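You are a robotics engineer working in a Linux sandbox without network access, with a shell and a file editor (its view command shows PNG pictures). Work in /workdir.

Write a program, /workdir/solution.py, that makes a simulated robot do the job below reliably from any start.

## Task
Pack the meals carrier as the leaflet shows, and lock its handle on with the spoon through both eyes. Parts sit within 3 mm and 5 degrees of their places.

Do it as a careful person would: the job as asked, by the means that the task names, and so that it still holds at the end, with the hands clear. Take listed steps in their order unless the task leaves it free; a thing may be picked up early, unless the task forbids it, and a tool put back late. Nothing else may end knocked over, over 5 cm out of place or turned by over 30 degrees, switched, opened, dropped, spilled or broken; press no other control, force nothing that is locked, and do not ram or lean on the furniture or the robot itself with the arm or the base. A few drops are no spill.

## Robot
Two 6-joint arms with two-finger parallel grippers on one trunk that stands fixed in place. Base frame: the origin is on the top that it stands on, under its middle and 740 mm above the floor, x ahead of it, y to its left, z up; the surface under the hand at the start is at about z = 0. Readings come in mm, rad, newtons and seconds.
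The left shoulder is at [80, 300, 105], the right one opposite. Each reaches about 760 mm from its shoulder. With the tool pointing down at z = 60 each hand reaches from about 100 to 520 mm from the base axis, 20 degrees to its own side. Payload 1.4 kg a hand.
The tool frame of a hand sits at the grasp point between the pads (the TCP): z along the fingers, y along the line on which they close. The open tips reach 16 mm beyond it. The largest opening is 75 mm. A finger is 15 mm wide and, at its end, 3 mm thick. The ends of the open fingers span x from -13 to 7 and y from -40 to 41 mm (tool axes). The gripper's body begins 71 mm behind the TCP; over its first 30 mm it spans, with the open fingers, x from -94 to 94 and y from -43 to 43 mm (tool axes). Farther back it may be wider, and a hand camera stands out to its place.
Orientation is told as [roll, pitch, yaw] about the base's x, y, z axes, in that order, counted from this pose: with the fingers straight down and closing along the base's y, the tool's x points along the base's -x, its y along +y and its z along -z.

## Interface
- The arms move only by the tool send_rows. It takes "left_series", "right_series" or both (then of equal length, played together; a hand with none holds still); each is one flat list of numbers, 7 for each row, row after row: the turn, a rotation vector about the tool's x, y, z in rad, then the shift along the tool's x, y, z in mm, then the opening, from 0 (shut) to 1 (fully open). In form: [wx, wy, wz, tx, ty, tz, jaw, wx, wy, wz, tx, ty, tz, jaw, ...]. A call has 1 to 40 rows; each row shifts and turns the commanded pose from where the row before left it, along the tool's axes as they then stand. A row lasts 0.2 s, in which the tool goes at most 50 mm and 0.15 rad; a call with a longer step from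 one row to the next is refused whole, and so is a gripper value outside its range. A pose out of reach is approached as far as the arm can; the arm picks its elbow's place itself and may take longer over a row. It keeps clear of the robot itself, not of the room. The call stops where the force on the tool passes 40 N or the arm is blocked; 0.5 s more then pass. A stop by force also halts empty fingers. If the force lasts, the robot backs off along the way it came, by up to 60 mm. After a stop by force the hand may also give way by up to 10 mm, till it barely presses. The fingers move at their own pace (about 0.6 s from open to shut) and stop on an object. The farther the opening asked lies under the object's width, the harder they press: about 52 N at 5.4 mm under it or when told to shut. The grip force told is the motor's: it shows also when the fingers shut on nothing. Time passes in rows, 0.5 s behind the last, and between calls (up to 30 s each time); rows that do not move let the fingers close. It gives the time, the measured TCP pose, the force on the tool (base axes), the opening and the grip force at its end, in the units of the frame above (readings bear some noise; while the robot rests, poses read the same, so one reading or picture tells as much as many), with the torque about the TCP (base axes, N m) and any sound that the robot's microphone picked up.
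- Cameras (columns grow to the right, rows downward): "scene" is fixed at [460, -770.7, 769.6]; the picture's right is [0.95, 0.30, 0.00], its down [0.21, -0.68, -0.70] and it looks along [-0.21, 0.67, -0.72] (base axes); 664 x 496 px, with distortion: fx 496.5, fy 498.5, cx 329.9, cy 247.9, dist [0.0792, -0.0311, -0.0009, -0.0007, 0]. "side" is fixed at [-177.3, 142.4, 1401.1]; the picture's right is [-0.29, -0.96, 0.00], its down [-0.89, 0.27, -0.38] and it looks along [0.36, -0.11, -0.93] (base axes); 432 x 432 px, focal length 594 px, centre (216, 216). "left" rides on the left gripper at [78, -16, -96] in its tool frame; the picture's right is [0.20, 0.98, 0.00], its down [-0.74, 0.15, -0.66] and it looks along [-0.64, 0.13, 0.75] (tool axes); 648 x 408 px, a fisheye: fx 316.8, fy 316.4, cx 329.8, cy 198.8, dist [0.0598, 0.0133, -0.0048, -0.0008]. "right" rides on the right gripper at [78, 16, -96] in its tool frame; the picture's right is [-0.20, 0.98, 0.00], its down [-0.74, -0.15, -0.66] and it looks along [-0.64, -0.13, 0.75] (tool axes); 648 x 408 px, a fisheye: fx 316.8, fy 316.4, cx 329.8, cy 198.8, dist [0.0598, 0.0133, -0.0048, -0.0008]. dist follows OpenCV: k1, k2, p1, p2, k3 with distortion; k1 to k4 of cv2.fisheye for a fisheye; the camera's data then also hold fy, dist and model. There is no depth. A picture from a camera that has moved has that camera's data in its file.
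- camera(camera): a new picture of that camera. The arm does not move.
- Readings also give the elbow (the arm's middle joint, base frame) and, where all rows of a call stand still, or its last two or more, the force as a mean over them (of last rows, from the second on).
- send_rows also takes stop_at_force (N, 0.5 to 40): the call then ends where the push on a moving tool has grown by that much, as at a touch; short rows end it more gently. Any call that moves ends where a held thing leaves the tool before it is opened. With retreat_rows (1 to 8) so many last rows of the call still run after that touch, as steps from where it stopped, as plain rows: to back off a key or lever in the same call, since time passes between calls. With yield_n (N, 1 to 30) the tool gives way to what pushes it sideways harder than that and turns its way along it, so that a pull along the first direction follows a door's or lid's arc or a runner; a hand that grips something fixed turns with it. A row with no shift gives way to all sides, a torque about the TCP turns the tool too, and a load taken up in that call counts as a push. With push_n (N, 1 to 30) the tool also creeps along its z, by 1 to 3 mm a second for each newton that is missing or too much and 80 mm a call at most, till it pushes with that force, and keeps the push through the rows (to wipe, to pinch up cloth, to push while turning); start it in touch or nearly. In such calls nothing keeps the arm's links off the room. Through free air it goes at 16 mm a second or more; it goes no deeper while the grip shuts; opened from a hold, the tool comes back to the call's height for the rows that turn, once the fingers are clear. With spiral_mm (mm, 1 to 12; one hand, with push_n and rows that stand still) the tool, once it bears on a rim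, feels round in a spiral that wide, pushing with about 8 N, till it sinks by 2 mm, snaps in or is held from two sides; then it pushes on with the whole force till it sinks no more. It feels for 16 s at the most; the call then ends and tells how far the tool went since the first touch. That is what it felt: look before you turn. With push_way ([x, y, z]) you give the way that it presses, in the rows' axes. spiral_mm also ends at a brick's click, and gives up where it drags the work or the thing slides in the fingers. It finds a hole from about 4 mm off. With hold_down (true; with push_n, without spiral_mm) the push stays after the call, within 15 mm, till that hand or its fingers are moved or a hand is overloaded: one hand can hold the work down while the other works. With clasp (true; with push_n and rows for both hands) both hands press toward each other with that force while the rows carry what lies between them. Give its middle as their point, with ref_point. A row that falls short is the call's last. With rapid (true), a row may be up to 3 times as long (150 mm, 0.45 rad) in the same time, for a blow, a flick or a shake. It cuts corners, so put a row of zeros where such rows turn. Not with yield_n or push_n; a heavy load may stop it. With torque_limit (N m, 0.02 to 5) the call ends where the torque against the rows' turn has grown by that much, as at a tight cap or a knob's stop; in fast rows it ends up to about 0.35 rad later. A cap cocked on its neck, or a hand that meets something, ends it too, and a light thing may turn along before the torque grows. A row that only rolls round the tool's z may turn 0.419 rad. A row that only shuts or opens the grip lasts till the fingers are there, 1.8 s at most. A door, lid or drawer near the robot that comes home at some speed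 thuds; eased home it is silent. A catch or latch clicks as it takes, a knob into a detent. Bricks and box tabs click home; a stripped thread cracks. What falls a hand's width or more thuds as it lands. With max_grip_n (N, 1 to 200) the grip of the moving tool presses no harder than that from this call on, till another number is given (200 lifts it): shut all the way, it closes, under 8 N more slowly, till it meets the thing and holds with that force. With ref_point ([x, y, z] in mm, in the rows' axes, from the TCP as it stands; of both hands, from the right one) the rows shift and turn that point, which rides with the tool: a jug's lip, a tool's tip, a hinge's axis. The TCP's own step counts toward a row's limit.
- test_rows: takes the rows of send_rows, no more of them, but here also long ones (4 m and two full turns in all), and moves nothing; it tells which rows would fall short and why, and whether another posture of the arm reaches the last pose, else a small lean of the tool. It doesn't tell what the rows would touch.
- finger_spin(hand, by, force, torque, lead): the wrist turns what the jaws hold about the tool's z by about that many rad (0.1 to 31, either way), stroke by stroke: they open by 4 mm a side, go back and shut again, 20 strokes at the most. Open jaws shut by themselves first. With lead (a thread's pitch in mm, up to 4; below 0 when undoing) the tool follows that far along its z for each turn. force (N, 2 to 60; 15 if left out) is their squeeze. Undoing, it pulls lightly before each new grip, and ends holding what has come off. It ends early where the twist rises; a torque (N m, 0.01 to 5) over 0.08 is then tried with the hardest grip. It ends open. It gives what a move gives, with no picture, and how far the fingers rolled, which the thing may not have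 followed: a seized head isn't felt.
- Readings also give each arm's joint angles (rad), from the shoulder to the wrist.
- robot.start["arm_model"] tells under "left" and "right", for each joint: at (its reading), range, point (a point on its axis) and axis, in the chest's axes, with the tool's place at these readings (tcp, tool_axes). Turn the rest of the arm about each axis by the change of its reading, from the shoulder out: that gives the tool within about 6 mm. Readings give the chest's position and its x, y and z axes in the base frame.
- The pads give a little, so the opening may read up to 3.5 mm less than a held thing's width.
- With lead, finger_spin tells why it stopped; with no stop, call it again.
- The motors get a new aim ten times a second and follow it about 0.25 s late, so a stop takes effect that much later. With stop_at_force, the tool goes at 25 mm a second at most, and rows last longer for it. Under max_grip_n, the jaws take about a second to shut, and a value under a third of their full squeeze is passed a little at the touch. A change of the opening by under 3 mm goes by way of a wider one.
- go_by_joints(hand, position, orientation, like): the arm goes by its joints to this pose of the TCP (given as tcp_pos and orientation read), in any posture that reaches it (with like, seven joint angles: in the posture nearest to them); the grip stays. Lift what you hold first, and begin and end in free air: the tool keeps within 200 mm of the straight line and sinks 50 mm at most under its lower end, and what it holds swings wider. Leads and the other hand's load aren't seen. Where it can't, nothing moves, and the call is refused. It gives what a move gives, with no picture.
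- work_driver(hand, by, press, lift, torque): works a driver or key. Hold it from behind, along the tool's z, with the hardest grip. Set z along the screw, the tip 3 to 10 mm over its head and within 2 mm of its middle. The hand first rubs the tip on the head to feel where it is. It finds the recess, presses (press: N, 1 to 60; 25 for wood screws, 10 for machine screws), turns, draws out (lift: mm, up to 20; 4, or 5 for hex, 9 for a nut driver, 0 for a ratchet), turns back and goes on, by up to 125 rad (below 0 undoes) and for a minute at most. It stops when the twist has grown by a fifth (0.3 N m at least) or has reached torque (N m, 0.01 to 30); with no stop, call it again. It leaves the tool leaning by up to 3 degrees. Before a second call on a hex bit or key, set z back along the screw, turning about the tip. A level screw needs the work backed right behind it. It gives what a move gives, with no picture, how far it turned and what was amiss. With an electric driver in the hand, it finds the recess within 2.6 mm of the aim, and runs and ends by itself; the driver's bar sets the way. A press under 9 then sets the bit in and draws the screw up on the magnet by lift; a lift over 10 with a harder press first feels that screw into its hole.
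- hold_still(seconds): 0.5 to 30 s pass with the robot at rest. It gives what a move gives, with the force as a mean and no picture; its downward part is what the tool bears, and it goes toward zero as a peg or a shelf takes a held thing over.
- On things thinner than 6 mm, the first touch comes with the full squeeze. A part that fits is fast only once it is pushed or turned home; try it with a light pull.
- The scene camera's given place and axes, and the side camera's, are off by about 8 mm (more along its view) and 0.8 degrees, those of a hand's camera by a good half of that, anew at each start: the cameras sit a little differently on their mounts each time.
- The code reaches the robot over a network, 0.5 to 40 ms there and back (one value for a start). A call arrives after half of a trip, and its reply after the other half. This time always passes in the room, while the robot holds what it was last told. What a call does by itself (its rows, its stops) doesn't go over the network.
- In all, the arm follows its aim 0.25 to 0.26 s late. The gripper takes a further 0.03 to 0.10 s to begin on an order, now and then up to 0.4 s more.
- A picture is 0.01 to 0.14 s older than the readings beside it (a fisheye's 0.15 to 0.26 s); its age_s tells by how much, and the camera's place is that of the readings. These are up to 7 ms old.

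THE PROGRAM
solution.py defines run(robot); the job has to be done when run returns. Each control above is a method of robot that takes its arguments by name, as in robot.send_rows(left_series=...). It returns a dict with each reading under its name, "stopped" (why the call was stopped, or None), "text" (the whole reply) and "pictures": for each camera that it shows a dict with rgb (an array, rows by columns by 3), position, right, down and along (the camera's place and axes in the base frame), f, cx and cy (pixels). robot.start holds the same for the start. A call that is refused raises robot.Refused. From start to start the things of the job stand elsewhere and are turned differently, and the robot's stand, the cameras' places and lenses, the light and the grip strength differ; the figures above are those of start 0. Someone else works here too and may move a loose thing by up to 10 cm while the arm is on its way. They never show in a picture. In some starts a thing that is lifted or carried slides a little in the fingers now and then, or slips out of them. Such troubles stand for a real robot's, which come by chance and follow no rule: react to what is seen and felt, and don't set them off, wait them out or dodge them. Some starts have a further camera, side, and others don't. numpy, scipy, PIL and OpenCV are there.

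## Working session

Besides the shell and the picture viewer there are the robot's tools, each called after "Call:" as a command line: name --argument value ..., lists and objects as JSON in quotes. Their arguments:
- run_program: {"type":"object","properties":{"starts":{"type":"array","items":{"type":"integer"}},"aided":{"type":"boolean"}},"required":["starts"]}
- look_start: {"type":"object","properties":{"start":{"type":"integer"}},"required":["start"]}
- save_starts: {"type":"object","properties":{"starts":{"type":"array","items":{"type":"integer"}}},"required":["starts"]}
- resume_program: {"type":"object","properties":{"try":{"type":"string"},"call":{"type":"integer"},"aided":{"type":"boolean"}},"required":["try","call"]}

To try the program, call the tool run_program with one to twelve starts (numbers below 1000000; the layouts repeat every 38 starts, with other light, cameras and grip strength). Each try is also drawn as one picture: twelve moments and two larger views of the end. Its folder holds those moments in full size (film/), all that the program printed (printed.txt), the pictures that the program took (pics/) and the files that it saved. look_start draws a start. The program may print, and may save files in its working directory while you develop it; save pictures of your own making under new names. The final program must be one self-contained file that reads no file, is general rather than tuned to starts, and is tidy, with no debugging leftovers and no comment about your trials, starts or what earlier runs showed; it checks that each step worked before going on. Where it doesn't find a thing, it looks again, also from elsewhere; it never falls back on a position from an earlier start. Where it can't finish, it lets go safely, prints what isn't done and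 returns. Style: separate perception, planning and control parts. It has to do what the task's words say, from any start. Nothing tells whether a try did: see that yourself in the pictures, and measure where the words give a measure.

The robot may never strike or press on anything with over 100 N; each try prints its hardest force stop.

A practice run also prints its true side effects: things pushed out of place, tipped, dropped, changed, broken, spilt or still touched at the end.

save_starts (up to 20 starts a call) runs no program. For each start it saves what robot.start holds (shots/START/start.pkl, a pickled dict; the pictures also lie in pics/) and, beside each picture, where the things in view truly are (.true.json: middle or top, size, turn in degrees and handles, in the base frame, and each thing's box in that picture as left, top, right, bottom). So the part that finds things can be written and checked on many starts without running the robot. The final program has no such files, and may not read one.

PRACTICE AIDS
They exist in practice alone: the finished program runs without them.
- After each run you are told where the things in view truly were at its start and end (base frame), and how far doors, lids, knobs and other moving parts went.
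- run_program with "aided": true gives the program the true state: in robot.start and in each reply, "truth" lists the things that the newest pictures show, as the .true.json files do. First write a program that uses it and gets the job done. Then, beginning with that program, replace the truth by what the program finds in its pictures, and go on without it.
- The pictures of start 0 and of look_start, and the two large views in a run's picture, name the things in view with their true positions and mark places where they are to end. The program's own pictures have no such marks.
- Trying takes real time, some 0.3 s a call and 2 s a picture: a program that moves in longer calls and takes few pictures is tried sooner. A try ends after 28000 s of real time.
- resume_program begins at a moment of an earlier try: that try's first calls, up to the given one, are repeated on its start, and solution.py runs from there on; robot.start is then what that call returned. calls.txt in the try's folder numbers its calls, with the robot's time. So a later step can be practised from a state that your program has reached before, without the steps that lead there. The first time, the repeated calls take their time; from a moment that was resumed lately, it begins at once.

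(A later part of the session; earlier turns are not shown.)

```bash
cd /workdir; cat src/30_pictures.py src/40_belief.py
```

```text
# =============================================================================
# Perception: pictures and the fit of a shape to their edges
# =============================================================================

EDGE_BINS = 12
GLOW = 0.7  # pixels by which a bright face overlaps a black one


class Picture:
    """One camera image, with its lens and its edge maps."""

    def __init__(self, data):
        self.rgb = np.ascontiguousarray(data["rgb"])
        self.height, self.width = self.rgb.shape[:2]
        self.focal = np.array([data["f"], data.get("fy", data["f"])])
        self.centre = np.array([data["cx"], data["cy"]]) - 0.5
        self.dist = data.get("dist")
        self.fisheye = data.get("model") == "fisheye"
        axes = np.array([data["right"], data["down"], data["along"]], float).T
        left, _, right = np.linalg.svd(axes)
        self.told_pose = pose(left @ right, data["position"])
        mix = np.array([[0.33, 0.34, 0.33], [-1.0, 1.3, -0.3], [0.4, 0.3, -0.7]], np.float32)
        self.tones = cv2.transform(self.rgb.astype(np.float32), mix)

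    def project(self, points):
        """Pixels of points given in the camera's axes."""
        xy, z = points[..., :2], points[..., 2:]
        if self.fisheye:
            r = np.maximum(np.linalg.norm(xy, axis=-1, keepdims=True), 1e-9)
            angle = np.minimum(np.arctan2(r, z), 1.7)
            a, (k1, k2, k3, k4) = angle**2, self.dist[:4]
            xy = xy / r * angle * (1 + a * (k1 + a * (k2 + a * (k3 + a * k4))))
        else:
            xy = np.clip(xy / np.maximum(z, 1.0), -1.2, 1.2)
            if self.dist is not None:
                k1, k2, p1, p2, k3 = self.dist
                x, y = xy[..., 0], xy[..., 1]
                a = x * x + y * y
                k = 1 + a * (k1 + a * (k2 + a * k3))
                xy = np.stack([x * k + 2 * p1 * x * y + p2 * (a + 2 * x * x),
                               y * k + 2 * p2 * x * y + p1 * (a + 2 * y * y)], -1)
        return xy * self.focal + self.centre

    def contains(self, pixels, border=4):
        u, v = pixels[..., 0], pixels[..., 1]
        return (u > border) & (u < self.width - 1 - border) & (v > border) & (v < self.height - 1 - border)

    def sample(self, image, pixels):
        return cv2.remap(image, pixels.astype(np.float32), None, cv2.INTER_LINEAR,
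                         borderMode=cv2.BORDER_REPLICATE)

    def colours(self, points):
        return self.sample(self.rgb, self.project(points)[None])[0].astype(float)

    def distances(self):
        """For each edge direction, the distance of every pixel to the nearest such edge, in tenths of a pixel."""
        smooth = cv2.GaussianBlur(self.tones, (0, 0), 1.0)
        gain = 100 / (cv2.GaussianBlur(self.tones[..., 0], (0, 0), 3) + 25)
        gx, gy = cv2.Sobel(smooth, -1, 1, 0), cv2.Sobel(smooth, -1, 0, 1)
        xx, yy, xy = (gx * gx).sum(2), (gy * gy).sum(2), (gx * gy).sum(2)
        angle, size = 0.5 * np.arctan2(2 * xy, xx - yy), np.sqrt(xx + yy) * gain
        edges = cv2.Canny((size * np.cos(angle)).astype(np.int16), (size * np.sin(angle)).astype(np.int16),
                          18, 34, L2gradient=True) > 0
        distances = np.full((EDGE_BINS, self.height, self.width), 255, np.uint8)
        for k in range(EDGE_BINS):
            blank = ~edges | (np.abs(wrap(angle - k * np.pi / EDGE_BINS, np.pi)) > 0.33)
            distance = cv2.distanceTransform(blank.astype(np.uint8), cv2.DIST_L2, 3)
            distances[k, 1:-1, 1:-1] = np.minimum(10 * distance[1:-1, 1:-1] + 0.5, 255)
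        return distances

    def index_of(self, pixels):
        """Places in a flat edge map; what lies outside the picture gets its blank border."""
        u = np.clip(pixels[..., 0] + 0.5, 0, self.width - 1).astype(int)
        return u + self.width * np.clip(pixels[..., 1] + 0.5, 0, self.height - 1).astype(int)

    def edge_nearness(self, index, normals, reach):
        """1 on an edge with such a normal, falling to 0 at so many pixels from it."""
        bins = np.rint(np.arctan2(normals[..., 1], normals[..., 0]) * (EDGE_BINS / np.pi)).astype(int)
        distance = self.distances.take(index + bins * self.height * self.width, mode="wrap")
        return np.maximum(0, 1 - distance * np.float32(0.1 / reach))

    def edges_across(self, pixels, normals, spread):
        """Offset along each normal of the most likely edge, its strength and its signed contrast."""
        offsets = np.arange(-7, 7.01, 0.5)
        along = normals[:, ::-1] * (1, -1)
        grid = pixels[:, None] + offsets[:, None] * normals[:, None]
        profile = sum(self.sample(self.tones, grid + k * along[:, None]) for k in (-2, -1, 0, 1, 2)) / 5
        level = profile[..., 0]
        slope = np.linalg.norm(profile[:, 2:] - profile[:, :-2], axis=2)
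        slope = (slope[:, :-2] + 2 * slope[:, 1:-1] + slope[:, 2:]) / 4
        before, here, after = slope[:, :-2], slope[:, 1:-1], slope[:, 2:]
        peak = (here > before) & (here >= after)
        place = offsets[3:-3] + 0.25 * (after - before) / np.maximum(2 * here - before - after, 1e-6) * peak
        strength = here * 100 / (level.mean(1, keepdims=True) + 25)
        merit = np.where(peak, np.log(np.clip(strength - 2.0, 1e-3, 25)) - 0.5 * (place / spread) ** 2, -1e9)
        rows, best = np.arange(len(pixels)), merit.argmax(1)
        low, high = level[rows, best + 1], level[rows, best + 5]
        return place[rows, best], strength[rows, best] * peak[rows, best], (high - low) / (high + low + 10)


class Outline:
    """A shape's edge points as one picture shows them, with their change under a twist of the shape."""

    def __init__(self, picture, seen_pose, points, tangents):
        R, inside = seen_pose[:3, :3], apply(seen_pose, points)
        self.pixels = picture.project(inside)
        by_shift = np.stack([picture.project(inside + 0.01 * R[:, k]) - self.pixels for k in range(3)], -1) * 100
        self.flow = np.concatenate([by_shift, np.cross(points[:, None], by_shift)], -1)
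        self.normals = unit(np.einsum("nij,nj->ni", by_shift, tangents))[:, ::-1] * (1, -1)
        self.across = np.einsum("ni,nij->nj", self.normals, self.flow)


class Fit:
    """A shape matched to a picture's edges, starting from a Gaussian belief about its pose."""

    def __init__(self, picture, expected, covariance, visible_edges, rng):
        self.picture, self.expected, self.visible_edges = picture, expected, visible_edges
        values, vectors = np.linalg.eigh(covariance)
        self.root = vectors * np.sqrt(np.maximum(values, 1e-14))
        self.support, self.merit, self.count = 0.0, -np.inf, 0
        self.points, self.tangents = visible_edges(expected)
        if len(self.points) >= 16:
            for start in self._coarse_starts(rng):
                self._refine(start)

    def _pose_at(self, z):
        return self.expected @ exp_twist(self.root @ z)

    def _coarse_starts(self, rng):
        """Promising poses, in units of the belief's spread, by an annealed random search."""
        stride = max(1, len(self.points) // 90)
        points, tangents = self.points[::stride], self.tangents[::stride]

        def search(mean, root, count):
            outline = Outline(self.picture, self._pose_at(mean), points, tangents)
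            flow = outline.flow @ self.root
            reach = np.sqrt(np.mean(np.sum((flow @ root) ** 2, axis=(1, 2))))
            steps = rng.standard_normal((count, 6)) @ root.T
            pixels = outline.pixels + (steps @ flow.reshape(-1, 6).T).reshape(count, -1, 2)
            index = self.picture.index_of(pixels)
            score = self.picture.edge_nearness(index, outline.normals, np.clip(0.4 * reach, 2.5, 9)).mean(1)
            return mean + steps[np.argsort(0.004 * np.sum((mean + steps) ** 2, 1) - score)], flow, reach

        starts = [np.zeros(6)]
        if search(starts[0], np.eye(6), 1)[2] < 1.2:
            return starts
        ranked, flow, reach = search(starts[0], 1.3 * np.eye(6), 3000)
        for _ in range(3):
            mean, root = ranked[0], 0.45 * np.eye(6)
            apart = np.linalg.norm((ranked - mean) @ flow.reshape(-1, 6).T, axis=1) / np.sqrt(len(flow))
            ranked = ranked[apart > 0.4 * reach]
            for _ in range(5):
                elite, _, left = search(mean, root, 300)
                mean = elite[:12].mean(0)
                root = np.linalg.cholesky(np.cov(elite[:24].T) + 0.12 * root @ root.T)
                if left < 2.0:
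                    break
            starts.append(mean)
        return starts

    def _refine(self, z):
        """Robust Gauss-Newton steps; the result is kept if it is the best so far."""
        points, tangents = self.visible_edges(self._pose_at(z)) if z.any() else (self.points, self.tangents)
        if len(points) < 16:
            return
        glow = GLOW
        share = min(1.0, 30 / len(points)) / 0.35**2
        for spread in (2.0, 1.5, 1.1, 0.9, 0.8, 0.7):
            outline = Outline(self.picture, self._pose_at(z), points, tangents)
            offset, strength, contrast = self.picture.edges_across(outline.pixels, outline.normals, spread)
            trust = np.clip((strength - 2.0) / 5.0, 0, 1)
            weight = share * trust * np.maximum(0, 1 - ((offset + glow * contrast) / (2 * spread)) ** 2) ** 2
            # Bright faces look a little larger than they are: that glow is a seventh unknown.
            J = np.c_[outline.across @ self.root, -contrast]
            target = offset + J[:, :6] @ z
            prior = np.diag([1, 1, 1, 1, 1, 1, 6.0])
            solution = np.linalg.solve(J.T * weight @ J + prior, J.T * weight @ target + prior[6] * GLOW)
            z, glow = solution[:6], solution[6]
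        residual = target - J @ solution
        hits = np.clip(strength - 2.0, 0, 1.5) / 1.5 * np.exp(-0.5 * (residual / 0.7) ** 2)
        support = hits.sum() / max(len(points), 0.8 * len(self.points))
        merit = support - 0.004 * z @ z
        if merit > self.merit:
            J = np.c_[outline.across, -contrast]
            A, b = J.T * weight @ J, J.T * weight @ target
            A[6, 6] += prior[6, 6]
            b[6] += prior[6, 6] * GLOW
            self.information = A[:6, :6] - np.outer(A[:6, 6], A[6, :6]) / A[6, 6]
            self.pull = b[:6] - A[:6, 6] * b[6] / A[6, 6]
            self.support, self.merit, self.count = support, merit, len(points)
            self.surprise, self.pose = np.linalg.norm(z), self._pose_at(z)
            self.dbg = (points, outline, offset, residual, weight / share, contrast, glow, hits)  # DEV


# =============================================================================
# Perception: one Kalman filter over the arms' errors, the cameras and the parts
# =============================================================================

LINK_MASSES = ((0.15, (0, 0, 0)), (1.47, (0, 0, 130)), (0.98, (-54, 0, 121)),
               (0.47, (0, 0, 60)), (0.40, (0, 0, 36)), (0.70, (0, 0, 80)))
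# A joint is off its reading by an offset, by flex and play under its load, and by slack that comes and goes.
ERROR_MEAN = 1e-3 * np.array([[0] * 6, [0, 0.45, 0.45, 3, 3, 3], [0, 0, 0, 1.8, 1.8, 0], [0] * 6]).ravel()
SLACK = 1e-3 * np.array([2, 2.2, 2.2, 4, 4, 4])
ERROR_SPREAD = np.r_[1e-3 * np.array([6, 6, 12, 45, 45, 45, 0, 0.5, 0.5, 3, 3, 0, 0, 1, 1, 1.5, 1.5, 0]), SLACK]
MOUNT_SPREAD = (2.7, 2.7, 4.8, 0.005, 0.005, 0.005)

# The bounds of free travel, and by how much more an arm may be off while it is not gauged.
Room = namedtuple("Room", "right left far slop")
UNSEEN_ROOM = Room(right=-430, left=430, far=550, slop=20)


def on_table(shift_spread, turn_spread=0.0):
    """The spread of something that can only slide and turn on its support."""
    return shift_spread, shift_spread, 0.0, 0.0, 0.0, turn_spread


def error_terms(hand, q):
    """The matrix that turns an arm's error parameters into joint angles."""
    links, twists, torque = link_poses(hand, q), joint_twists(hand, q), np.zeros(6)
    for k, (mass, centre) in enumerate(LINK_MASSES):
        weight = -9.81 * mass * UP
        torque[:k + 1] += (np.r_[weight, np.cross(apply(links[k], centre), weight)] @ twists)[:k + 1] / 1000
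    return np.hstack([np.eye(6), np.diag(torque), np.diag(np.tanh(torque / 0.05)), np.eye(6)])


class Belief:
    """A tree of uncertain poses with their joint covariance. The root, None, is the table."""

    def __init__(self, readings):
        self.parent, self.local, self.slot = {}, {}, {}
        self.covariance = np.zeros((0, 0))
        self.errors = {hand: ERROR_MEAN.copy() for hand in HANDS}
        self.joints = {hand: q for hand, (q, _) in readings.items()}
        self.gap, self.terms = {}, {}
        self.room = UNSEEN_ROOM
        self.tried = []  # hands and postures at which the step under way has been tried
        for hand in HANDS:
            self.parent.update({hand + " base": None, hand: hand + " base", hand + " camera": hand})
            self.local.update({hand + " base": pose(), hand + " camera": camera_mount(hand)})
        self.doubt_all()
        self.track(readings)

    def doubt_all(self):
        """Keep the estimates, but trust them no more than before the first picture."""
        for name in self.things:
            self._reset(name, on_table(5, 0.03 if SHAPES[name].symmetry else 0))
        for hand in HANDS:
            base = hand + " base"
            self._reset(base, (3, 3, 3, 0.005, 0.005, 0.005))
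            self._reset(hand, ERROR_SPREAD)
            self._reset(hand + " camera", MOUNT_SPREAD)
            # An arm is zeroed in the middle of its work space: there the offsets hardly displace the tool.
            middle = np.array([400, 300 * SIDE[hand], 110.0])
            twists = joint_twists(hand, solve_joints(hand, pose(FINGERS_DOWN, middle)))
            rows = np.zeros((6, len(self.covariance)))
            rows[:, self.slot[base]] = adjoint(pose(p=middle))
            rows[:3, self.slot[hand][:6]] = -(adjoint(pose(p=-middle)) @ twists)[:3]
            self._substitute(self.slot[base], rows)

    def _reset(self, name, spread):
        if name not in self.slot:
            self.slot[name] = len(self.covariance) + np.arange(len(spread))
            self.covariance = np.pad(self.covariance, (0, len(spread)))
        self.covariance[self.slot[name]] = self.covariance[:, self.slot[name]] = 0
        self.loosen(name, spread)

    def _substitute(self, slot, rows):
        change = np.eye(len(self.covariance))
        change[slot] = rows
        self.covariance = change @ self.covariance @ change.T

    def put(self, name, local, spread, parent=None):
        """Forget what was known of a thing and believe it here, in its parent's axes."""
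        self.parent[name], self.local[name] = parent, local
        self._reset(name, spread)

    def forget(self, name):
        """Count a thing as missing; its last pose on the table stays as a hint."""
        if name in self.things:
            self.local[name] = self.pose(name)
            del self.parent[name]

    def loosen(self, name, spread, axes=None):
        """Admit that a thing may have moved; the spread is told in its own axes, or in others given in them."""
        noise = np.diag(np.square(spread))
        if axes is not None:
            noise = adjoint(axes) @ noise @ adjoint(axes).T
        self.covariance[np.ix_(self.slot[name], self.slot[name])] += noise

    def attach(self, name, parent):
        """From now on the thing moves with another parent."""
        self.local[name], rows = self.relation(parent, name)
        self.parent[name] = parent
        self._substitute(self.slot[name], rows)

    def stand(self, name, height):
        """Take it that a thing stands upright at this height in its parent's axes."""
        T, H = self.relation(self.parent[name], name)
        information = np.diag([0, 0, 1e2, 1e6, 1e6, 0])
        self.absorb(H, information, information @ log_pose(inverse(T) @ upright(T, height)), 0)

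    def track(self, readings):
        """Take new joint and jaw readings; motion renews the joints' slack."""
        for hand, (q, gap) in readings.items():
            moved = np.abs(q - self.joints[hand])
            kept, slack = np.exp(-moved / 0.15 - moved.max() / 0.6), self.slot[hand][-6:]
            self.errors[hand][-6:] *= kept
            self.covariance[slack] *= kept[:, None]
            self.covariance[:, slack] *= kept
            self.covariance[slack, slack] += (1 - kept**2) * SLACK**2
            self.joints[hand], self.gap[hand], self.terms[hand] = q, gap, error_terms(hand, q)

    def open_room(self):
        """Once all is found, the work place reaches about an arm's length to each side of the parts' middle."""
        ys = np.array([self.pose(name)[1, 3] for name in PARTS])
        self.room = Room(right=min(UNSEEN_ROOM.right, ys.mean() - 615, ys.min() - 80),
                         left=max(UNSEEN_ROOM.left, ys.mean() + 540, ys.max() + 80), far=740, slop=0)

    def imagine(self, **joints):
        """A copy to plan with, in which the named arms have other postures."""
        other = copy.copy(self)
        other.parent, other.local, other.gap = dict(self.parent), dict(self.local), dict(self.gap)
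        other.joints = {**self.joints, **joints}
        return other

    def with_thing(self, name, local, parent=None):
        """A copy to plan with, in which a thing is elsewhere."""
        other = self.imagine()
        other.parent[name], other.local[name] = parent, local
        return other

    @property
    def readings(self):
        return {hand: (self.joints[hand], self.gap[hand]) for hand in HANDS}

    @property
    def things(self):
        return [name for name in SHAPES if self.parent.get(name, name) in (None, *self.parent)]

    @property
    def missing(self):
        return [name for name in SHAPES if name not in self.parent]

    def held_by(self, hand):
        return next((name for name in self.things if self.parent[name] == hand), None)

    def bias(self, hand):
        return self.terms[hand] @ self.errors[hand]

    def links(self, hand, q):
        """True poses of the links and the tool when the joints read q."""
        return [self.local[hand + " base"] @ T for T in link_poses(hand, q + self.bias(hand))]

    def joints_for(self, hand, tool):
        """The joint readings at which the tool truly has this pose, or None."""
        q = solve_joints(hand, inverse(self.local[hand + " base"]) @ tool)
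        return None if q is None else q - self.bias(hand)

    def pose(self, name):
        if name is None:
            return pose()
        if name in HANDS:
            return self.links(name, self.joints[name])[-1]
        return self.pose(self.parent[name]) @ self.local[name]

    def _jacobian(self, name):
        J = np.zeros((6, len(self.covariance)))
        while name is not None:
            if name in HANDS:
                twists = joint_twists(name, self.joints[name] + self.bias(name))
                J[:, self.slot[name]] = adjoint(self.local[name + " base"]) @ twists @ self.terms[name]
            else:
                J[:, self.slot[name]] = adjoint(self.pose(name))
            name = self.parent[name]
        return J

    def relation(self, viewer, name):
        """A thing's pose in the viewer's axes, and how the state's errors twist it in its own."""
        T = self.pose(name)
        return inverse(self.pose(viewer)) @ T, adjoint(inverse(T)) @ (self._jacobian(name) - self._jacobian(viewer))

    def absorb(self, H, information, pull, noise):
        """Update by evidence about the twist H x, given in information form."""
        cross = self.covariance @ H.T
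        gain = cross @ np.linalg.inv(np.eye(6) + information @ (H @ cross + noise))
        step = gain @ pull
        self.covariance -= gain @ information @ cross.T
        self.covariance = (self.covariance + self.covariance.T) / 2
        for name, slot in self.slot.items():
            if name in HANDS:
                self.errors[name] += step[slot]
            else:
                self.local[name] = self.local[name] @ exp_twist(step[slot])
```

```bash
cd /workdir; cat src/42_sight.py src/44_finder.py
```

```text
# =============================================================================
# Perception: what a hand camera's picture adds to the belief
# =============================================================================

View = namedtuple("View", "hand picture readings")
GOOD_SUPPORT, LEAST_POINTS = 0.5, 24
RNG = np.random.default_rng(0)


def in_view(belief, hand, picture, points, but=()):
    """Which points, given in a hand camera's axes, its picture shows; the things named hide none."""
    camera = belief.pose(hand + " camera")
    world, eye = apply(camera, points), camera[:3, 3]
    shown = picture.contains(picture.project(points)) & (points[:, 2] > 10) & ~MAST.hides(world, eye)
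    for arm in HANDS:
        links = belief.links(arm, belief.joints[arm])
        to_tool = inverse(links[-1])
        shown &= ~gripper_hides(apply(to_tool, world), apply(to_tool, eye), belief.gap[arm])
        shown &= ~balls_hide(link_balls(links), world, eye)
        if arm != hand:
            shown &= ~balls_hide(palm_balls(arm, links[-1]), world, eye)
    for name in belief.things:
        if name not in but:
            to_thing = inverse(belief.pose(name))
            shown[shown] = ~SHAPES[name].hides(apply(to_thing, world[shown]), apply(to_thing, eye))
    return shown


def visible_edges(belief, hand, picture, name, seen_pose):
    shape = SHAPES[name]
    shown = in_view(belief, hand, picture, apply(seen_pose, shape.points), [name])
    shown &= ~shape.hides(shape.points, inverse(seen_pose)[:3, 3])
    return shape.points[shown], shape.tangents[shown]


def fit_noise(name):
    """How far a fit may be off, however sharp it looks. The thin spoon tells next to nothing of its roll."""
    roll = adjoint(shift(z=(SPOON_BOTTOM + SPOON_TOP) / 2))[:, 3] * (0.1 if name == "spoon" else 0)
    return np.diag(np.square([0.15, 0.15, 0.2, 0.002, 0.002, 0.001])) + np.outer(roll, roll)


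def match(belief, view, name):
    """Fit a thing to a picture within the belief's spread."""
    expected, H = belief.relation(view.hand + " camera", name)
    fit = Fit(view.picture, expected, H @ belief.covariance @ H.T + fit_noise(name),
              lambda seen_pose: visible_edges(belief, view.hand, view.picture, name, seen_pose), RNG)
    return fit, H


def admit_disturbance(belief, name, size=1.0):
    """Allow for a slide along the pads, a shift in the frame or a nudge on the table."""
    turn = 0.1 if SHAPES[name].symmetry else 0
    if belief.parent[name] in HANDS:
        belief.loosen(name, size * np.array([3, 0.7, 3, 0.015, 0.07, 0.015]), inverse(belief.local[name]))
    elif belief.parent[name] == "frame":
        belief.loosen(name, size * np.array([4, 1, 0, 0, 0, 0.01] if name == "spoon" else [4, 4, 4, 0.07, 0.07, turn]))
    else:
        belief.loosen(name, size * np.array(on_table(6, turn)))


def explain(belief, views, name, disturbance):
    """Fit a thing to views in turn, allowing for a disturbance: the mean support, the fits and the belief after them."""
    trial, fits = copy.deepcopy(belief), []
    admit_disturbance(trial, name, disturbance)
    for view in views:
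        fit, H = match(trial, view, name)
        fit.dev = (trial.imagine(), view, name, fit, disturbance)  # DEV
        if len(fit.points) >= LEAST_POINTS:
            fits.append(fit)
            if fit.support > GOOD_SUPPORT:
                trial.absorb(H, fit.information, fit.pull, fit_noise(name))
    return sum(fit.support * len(fit.points) for fit in fits) / max(1, sum(len(fit.points) for fit in fits)), fits, trial


def observe(belief, views, name, loose=True):
    """Update the belief by a thing's edges in views of one moment: True if seen, False if missing, None if they can't tell."""
    support, fits, after = explain(belief, views, name, 0)
    for size, enough in ((1.0, 0.88 if belief.parent[name] in HANDS else 0.75), (2.5, 0.66)):
        if loose and fits and support < enough:
            wider = max((explain(belief, order, name, size) for order in itertools.permutations(views)), key=lambda e: e[0])
            chance_gain = max(0.08 if belief.parent[name] else 0.14, 12 / sum(len(fit.points) for fit in fits))
            if wider[0] > max(support + chance_gain, GOOD_SUPPORT + 0.1):
                support, fits, after = wider
    [DEV.fit(*fit.dev) for fit in fits]  # DEV
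    if any(fit.support > GOOD_SUPPORT for fit in fits):
        vars(belief).update(vars(after))
        return True
    plain = min(65, 0.35 * len(SHAPES[name].points))
    return False if any(len(fit.points) > plain and np.linalg.norm(fit.expected[:3, 3]) < 500 for fit in fits) else None


def observe_fingers(belief, view):
    """The wide open fingers show how the camera sits on its hand."""
    if view.readings[view.hand][1] < FULL_GAP - 1:
        return
    expected, H = belief.relation(view.hand + " camera", view.hand)
    noise = np.diag(np.square([0.4, 0.2, 0.4, 0.002, 0.002, 0.002]))
    fit = Fit(view.picture, expected, H @ belief.covariance @ H.T + noise, lambda _: finger_edges(), RNG)
    if fit.support > 0.7:
        belief.absorb(H, fit.information, fit.pull, noise)
# =============================================================================
# Perception: finding things on the table
# =============================================================================

CELL = 3.0
TABLE_CORNERS = np.array([(30.0, -690.0), (790.0, 790.0)])
# Redness and yellowness of what a thing holds or is made of, and how far above its foot that is seen.
TINTS = {"dal tin": (0.11, 0.27, 23), "curry tin": (0.33, 0.1, 22), "cup": (0.33, 0.06, 24),
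         "rice tin": (0.01, 0.03, 25), "empty tin": (0, 0.02, 25), "lid": (0, 0.02, 8), "frame": (0, 0.02, 5)}
SEARCH_ORDER = ("dal tin", "curry tin", "cup", "leaflet", "handle", "rest", "spoon", "frame", "lid", "empty tin", "rice tin")
QUARTER_TURN = np.float32([[0, -1], [1, 0]])
SURE, LIKELY = 0.72, 0.55  # merits of a find


def grid(corners, cell, height=0.0):
    xs, ys = (np.arange(low, high, cell) for low, high in corners.T)
    return np.stack(np.meshgrid(xs, ys, [height], indexing="ij"), -1)[:, :, 0]


def table_in_view(belief, hand, picture, places):
    """Which places of a grid a picture shows, were there no parts on the table."""
    points = apply(inverse(belief.pose(hand + " camera")), places).reshape(-1, 3)
    shown = in_view(belief, hand, picture, points, set(SHAPES) - {"leaflet"})
    return shown.reshape(places.shape[:2]).astype(np.float32)


def tint_match(rgb, name):
    red, green, blue = np.moveaxis(rgb.astype(np.float32), -1, 0)
    total, (redness, yellowness, _) = red + green + blue + 15, TINTS[name]
    miss = np.hypot((red - green) / total - redness, (green - blue) / total - yellowness)
    return np.exp(-0.5 * (miss / (0.05 + 0.2 * np.hypot(redness, yellowness))) ** 2)


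class Overlay:
    """A picture laid over a grid on the table, to try a shape at every place at once."""

    def __init__(self, belief, view, places):
        belief.track(view.readings)
        self.picture, self.to_camera = view.picture, inverse(belief.pose(view.hand + " camera"))
        self.places = places
        shown = table_in_view(belief, view.hand, view.picture, self.places[1::3, 1::3] + 20 * UP)
        self.shown = cv2.resize(shown, self.places.shape[1::-1])

    def _pixels(self, height):
        """The grid's pixels at a height. They vary smoothly, so only every third one is projected."""
        sparse = self.picture.project(apply(self.to_camera, self.places[1::3, 1::3] + height * UP))
        return cv2.resize(sparse.astype(np.float32), self.places.shape[1::-1])

    def _edge_maps(self, height, tangents):
        """For each direction, where such an edge at this height stands out from its surroundings, in percent."""
        pixels = self._pixels(height)
        index = self.picture.index_of(pixels)
        normals = np.stack([*np.gradient(pixels, axis=(0, 1)), self._pixels(height + CELL) - pixels]) @ QUARTER_TURN
        for tangent in tangents:
            near = self.picture.edge_nearness(index, np.tensordot(tangent.astype(np.float32), normals, 1), 4.5)
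            yield np.rint(100 * (near - cv2.blur(near, (15, 15)))).astype(np.int16)

    def guesses(self, name, stances, allowed):
        """The two places where the thing fits best, each as score and pose."""
        shape = SHAPES[name]
        chosen = np.linspace(0, len(shape.points) - 1, 48).astype(int)
        points = np.vstack([apply(stance, shape.points[chosen]) for stance in stances])
        tangents = np.vstack([shape.tangents[chosen] @ stance[:3, :3].T for stance in stances])
        headings = np.rint(np.arctan2(tangents[:, 1], tangents[:, 0]) / np.pi * EDGE_BINS) * (np.abs(tangents[:, 2]) < 0.99)
        kinds = np.c_[tangents[:, 2].round(1), headings % np.where(tangents[:, 2], 2 * EDGE_BINS, EDGE_BINS)]
        totals = np.zeros((len(stances), *self.shown.shape), np.int16)
        for height in np.unique(points[:, 2].round()):
            level = np.flatnonzero(points[:, 2].round() == height)
            _, firsts, kind_of = np.unique(kinds[level], axis=0, return_index=True, return_inverse=True)
            maps = list(self._edge_maps(height, tangents[level[firsts]]))
            for k, kind in zip(level, kind_of.ravel()):
                cells = np.rint(points[k, :2] / CELL).astype(int)
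                source, target = (tuple(slice(max(0, c), max(0, n + c)) for c, n in zip(sign * cells, self.shown.shape))
                                  for sign in (1, -1))
                totals[k // len(chosen)][target] += maps[kind][source]
        window = (int(shape.radius / CELL) | 1,) * 2
        score = totals.max(0) / (100 * len(chosen)) * np.minimum(1, 1.6 * cv2.blur(self.shown, window)) * allowed
        if name in TINTS:
            colours = self.picture.sample(self.picture.rgb, self._pixels(TINTS[name][2]))
            score *= 0.2 + cv2.blur(tint_match(colours, name), window)
        for _ in range(2):
            cell = np.unravel_index(score.argmax(), score.shape)
            yield score[cell], pose(p=self.places[cell]) @ stances[totals[(slice(None), *cell)].argmax()]
            score[np.linalg.norm(self.places - self.places[cell], axis=-1) < 30] = 0


def stances(belief, name):
    """The ways a thing may stand at one place of the table. The leaflet faces the robot."""
    shape = SHAPES[name]
    low, high = (-2.1, -1.05) if name == "leaflet" else (0, shape.symmetry + 1e-6)
    lying = SPOON_LYING if name == "spoon" and "rest" in belief.things else pose()
    return [pose(rot_z(yaw)) @ lying for yaw in np.arange(low, high, 6 / shape.radius)]


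def looks_right(belief, views, name):
    """Whether a thing has its colour, and a pale tin its filling."""
    if name not in TINTS or name in belief.parent.values():
        return True
    tints, signs = [], []
    for view in views:
        belief.track(view.readings)
        picture, seen_pose = view.picture, belief.relation(view.hand + " camera", name)[0]

        def shown(edges):
            return edges[in_view(belief, view.hand, picture, apply(seen_pose, edges[:, :3]), [name])
                         & ~SHAPES[name].solids[0].hides(edges[:, :3], inverse(seen_pose)[:3, 3])]

        face, floor = shown(circle(0.6 * SHAPES[name].radius, TINTS[name][2], 24)), shown(circle(TIN_BORE, 2.5, 36))
        floor = floor[(unit(floor[:, :3] - inverse(seen_pose)[:3, 3]) * unit(floor[:, :3])).sum(1) > 0.16]
        if len(face):
            tints += list(tint_match(picture.colours(apply(seen_pose, face[:, :3])), name))
        if len(floor):
            signs += list(bareness(picture, seen_pose, floor))
    DEV.looks(name, tints, signs)  # DEV
    if name in ("rice tin", "empty tin") and (len(signs) < 6 or (np.median(signs) > 0) != (name == "empty tin")):
        return False
    return len(tints) >= 8 and np.mean(tints) > 0.3


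def bareness(picture, seen_pose, floor):
    """Positive where a tin shows its floor's sharp edge, negative where bright rice hides the lower wall."""
    outline = Outline(picture, seen_pose, floor[:, :3], floor[:, 3:])
    offset, strength, _ = picture.edges_across(outline.pixels, outline.normals, 0.8)
    lower, upper = (picture.colours(apply(seen_pose, floor[:, :3] + height * UP)).sum(1) + 15 for height in (8, 27))
    return np.minimum(strength * (np.abs(offset) < 1.5), 12) / 6 - 1 - 6 * np.log(lower / upper)


def weigh(belief, views, name, guess):
    """Try a guess from the first view against all of them: its merit, and the belief that it leads to."""
    trial, showing, seen, expected = copy.deepcopy(belief), [], 0.0, 0.0
    trial.put(name, guess, on_table(25, 0.08 if SHAPES[name].symmetry else 0))
    for view in views:
        trial.track(view.readings)
        fit, H = match(trial, view, name)
        share = len(fit.points) / len(SHAPES[name].points)
        if share > 0.15 and fit.support > GOOD_SUPPORT:
            trial.absorb(H, fit.information, fit.pull, fit_noise(name))
            showing.append(view)
        if not showing:
            return 0.0, None
        share *= min(1.0, 450 / np.linalg.norm(fit.expected[:3, 3])) ** 2
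        seen, expected = seen + share * fit.support, expected + share
    if name == "spoon" and ("rest" in trial.missing or gap_between(trial.pose("rest"), trial.pose(name))[0] > 20):
        seen *= 0.78  # any straight line is much like a spoon
    return seen / (expected + 0.12) * looks_right(trial, showing, name), trial


def table_guesses(belief, views, name, corners):
    """Likely places of a thing, each as score, pose and view. The spoon and its rest are first sought at each other."""
    partner = {"spoon": "rest", "rest": "spoon"}.get(name)
    if partner in belief.things and belief.parent[partner] is None:
        for view, turn in itertools.product(views, (0, np.pi)):
            belief.track(view.readings)
            if match(belief, view, partner)[0].support > SURE:
                yield 1.0, upright(belief.pose(partner), 0) @ pose(rot_z(turn)), view
    places = grid(np.rint(corners / (3 * CELL)) * 3 * CELL, CELL)
    allowed = np.all([np.linalg.norm(places - belief.pose(other)[:3, 3], axis=-1) > SHAPES[other].radius + 10
                      for other in belief.things if other in TINTS and belief.parent[other] is None], axis=0)
    if "leaflet" in belief.things:
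        allowed &= SHAPES["leaflet"].distance(apply(inverse(belief.pose("leaflet")), places)) > 30
    guesses = [(score, guess, view) for view in views
               for score, guess in Overlay(belief, view, places).guesses(name, stances(belief, name), allowed)]
    yield from sorted(guesses, key=lambda entry: -entry[0])


def find(belief, views, name, corners, most):
    """Search some views for a missing thing, and believe in it if a place has enough merit."""
    scene = copy.deepcopy(belief)
    best, tried = None, []
    for score, guess, view in table_guesses(scene, views, name, corners):
        if score > 0.08 and sum(np.less(gap_between(guess, T), (25, 1)).all() for T in tried) < 2:
            tried.append(guess)
            merit, trial = weigh(scene, sorted(views, key=lambda other: (other is not view, other.hand != view.hand)), name, guess)
            DEV.guess(name, score, guess, merit)  # DEV
            if merit > most:
                best, most = trial, merit
            if most > SURE and len(tried) > (name == "spoon") or len(tried) == 6:
                break
    if best:
        best.track(belief.readings)
        vars(belief).update(vars(best))


def find_missing(belief, views, corners, merits=(SURE, LIKELY)):
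    """Sure finds come first: they gauge the arms, and no look-alike can take their places."""
    for merit, name in itertools.product(merits, SEARCH_ORDER):
        if name in belief.missing:
            find(belief, views, name, corners, merit)


def gauge(belief, views):
    """The first finds were linearised far from the truth: weigh all their evidence anew."""
    readings, verdicts = belief.readings, {}
    belief.doubt_all()
    for view in views:
        belief.track(view.readings)
        observe_fingers(belief, view)
        for name in SEARCH_ORDER:
            seen = observe(belief, [view], name) if name in belief.things else None
            verdicts[name] = verdicts.get(name) if seen is None else seen
    belief.track(readings)
    for name, seen in verdicts.items():
        if not seen:
            belief.forget(name)
```

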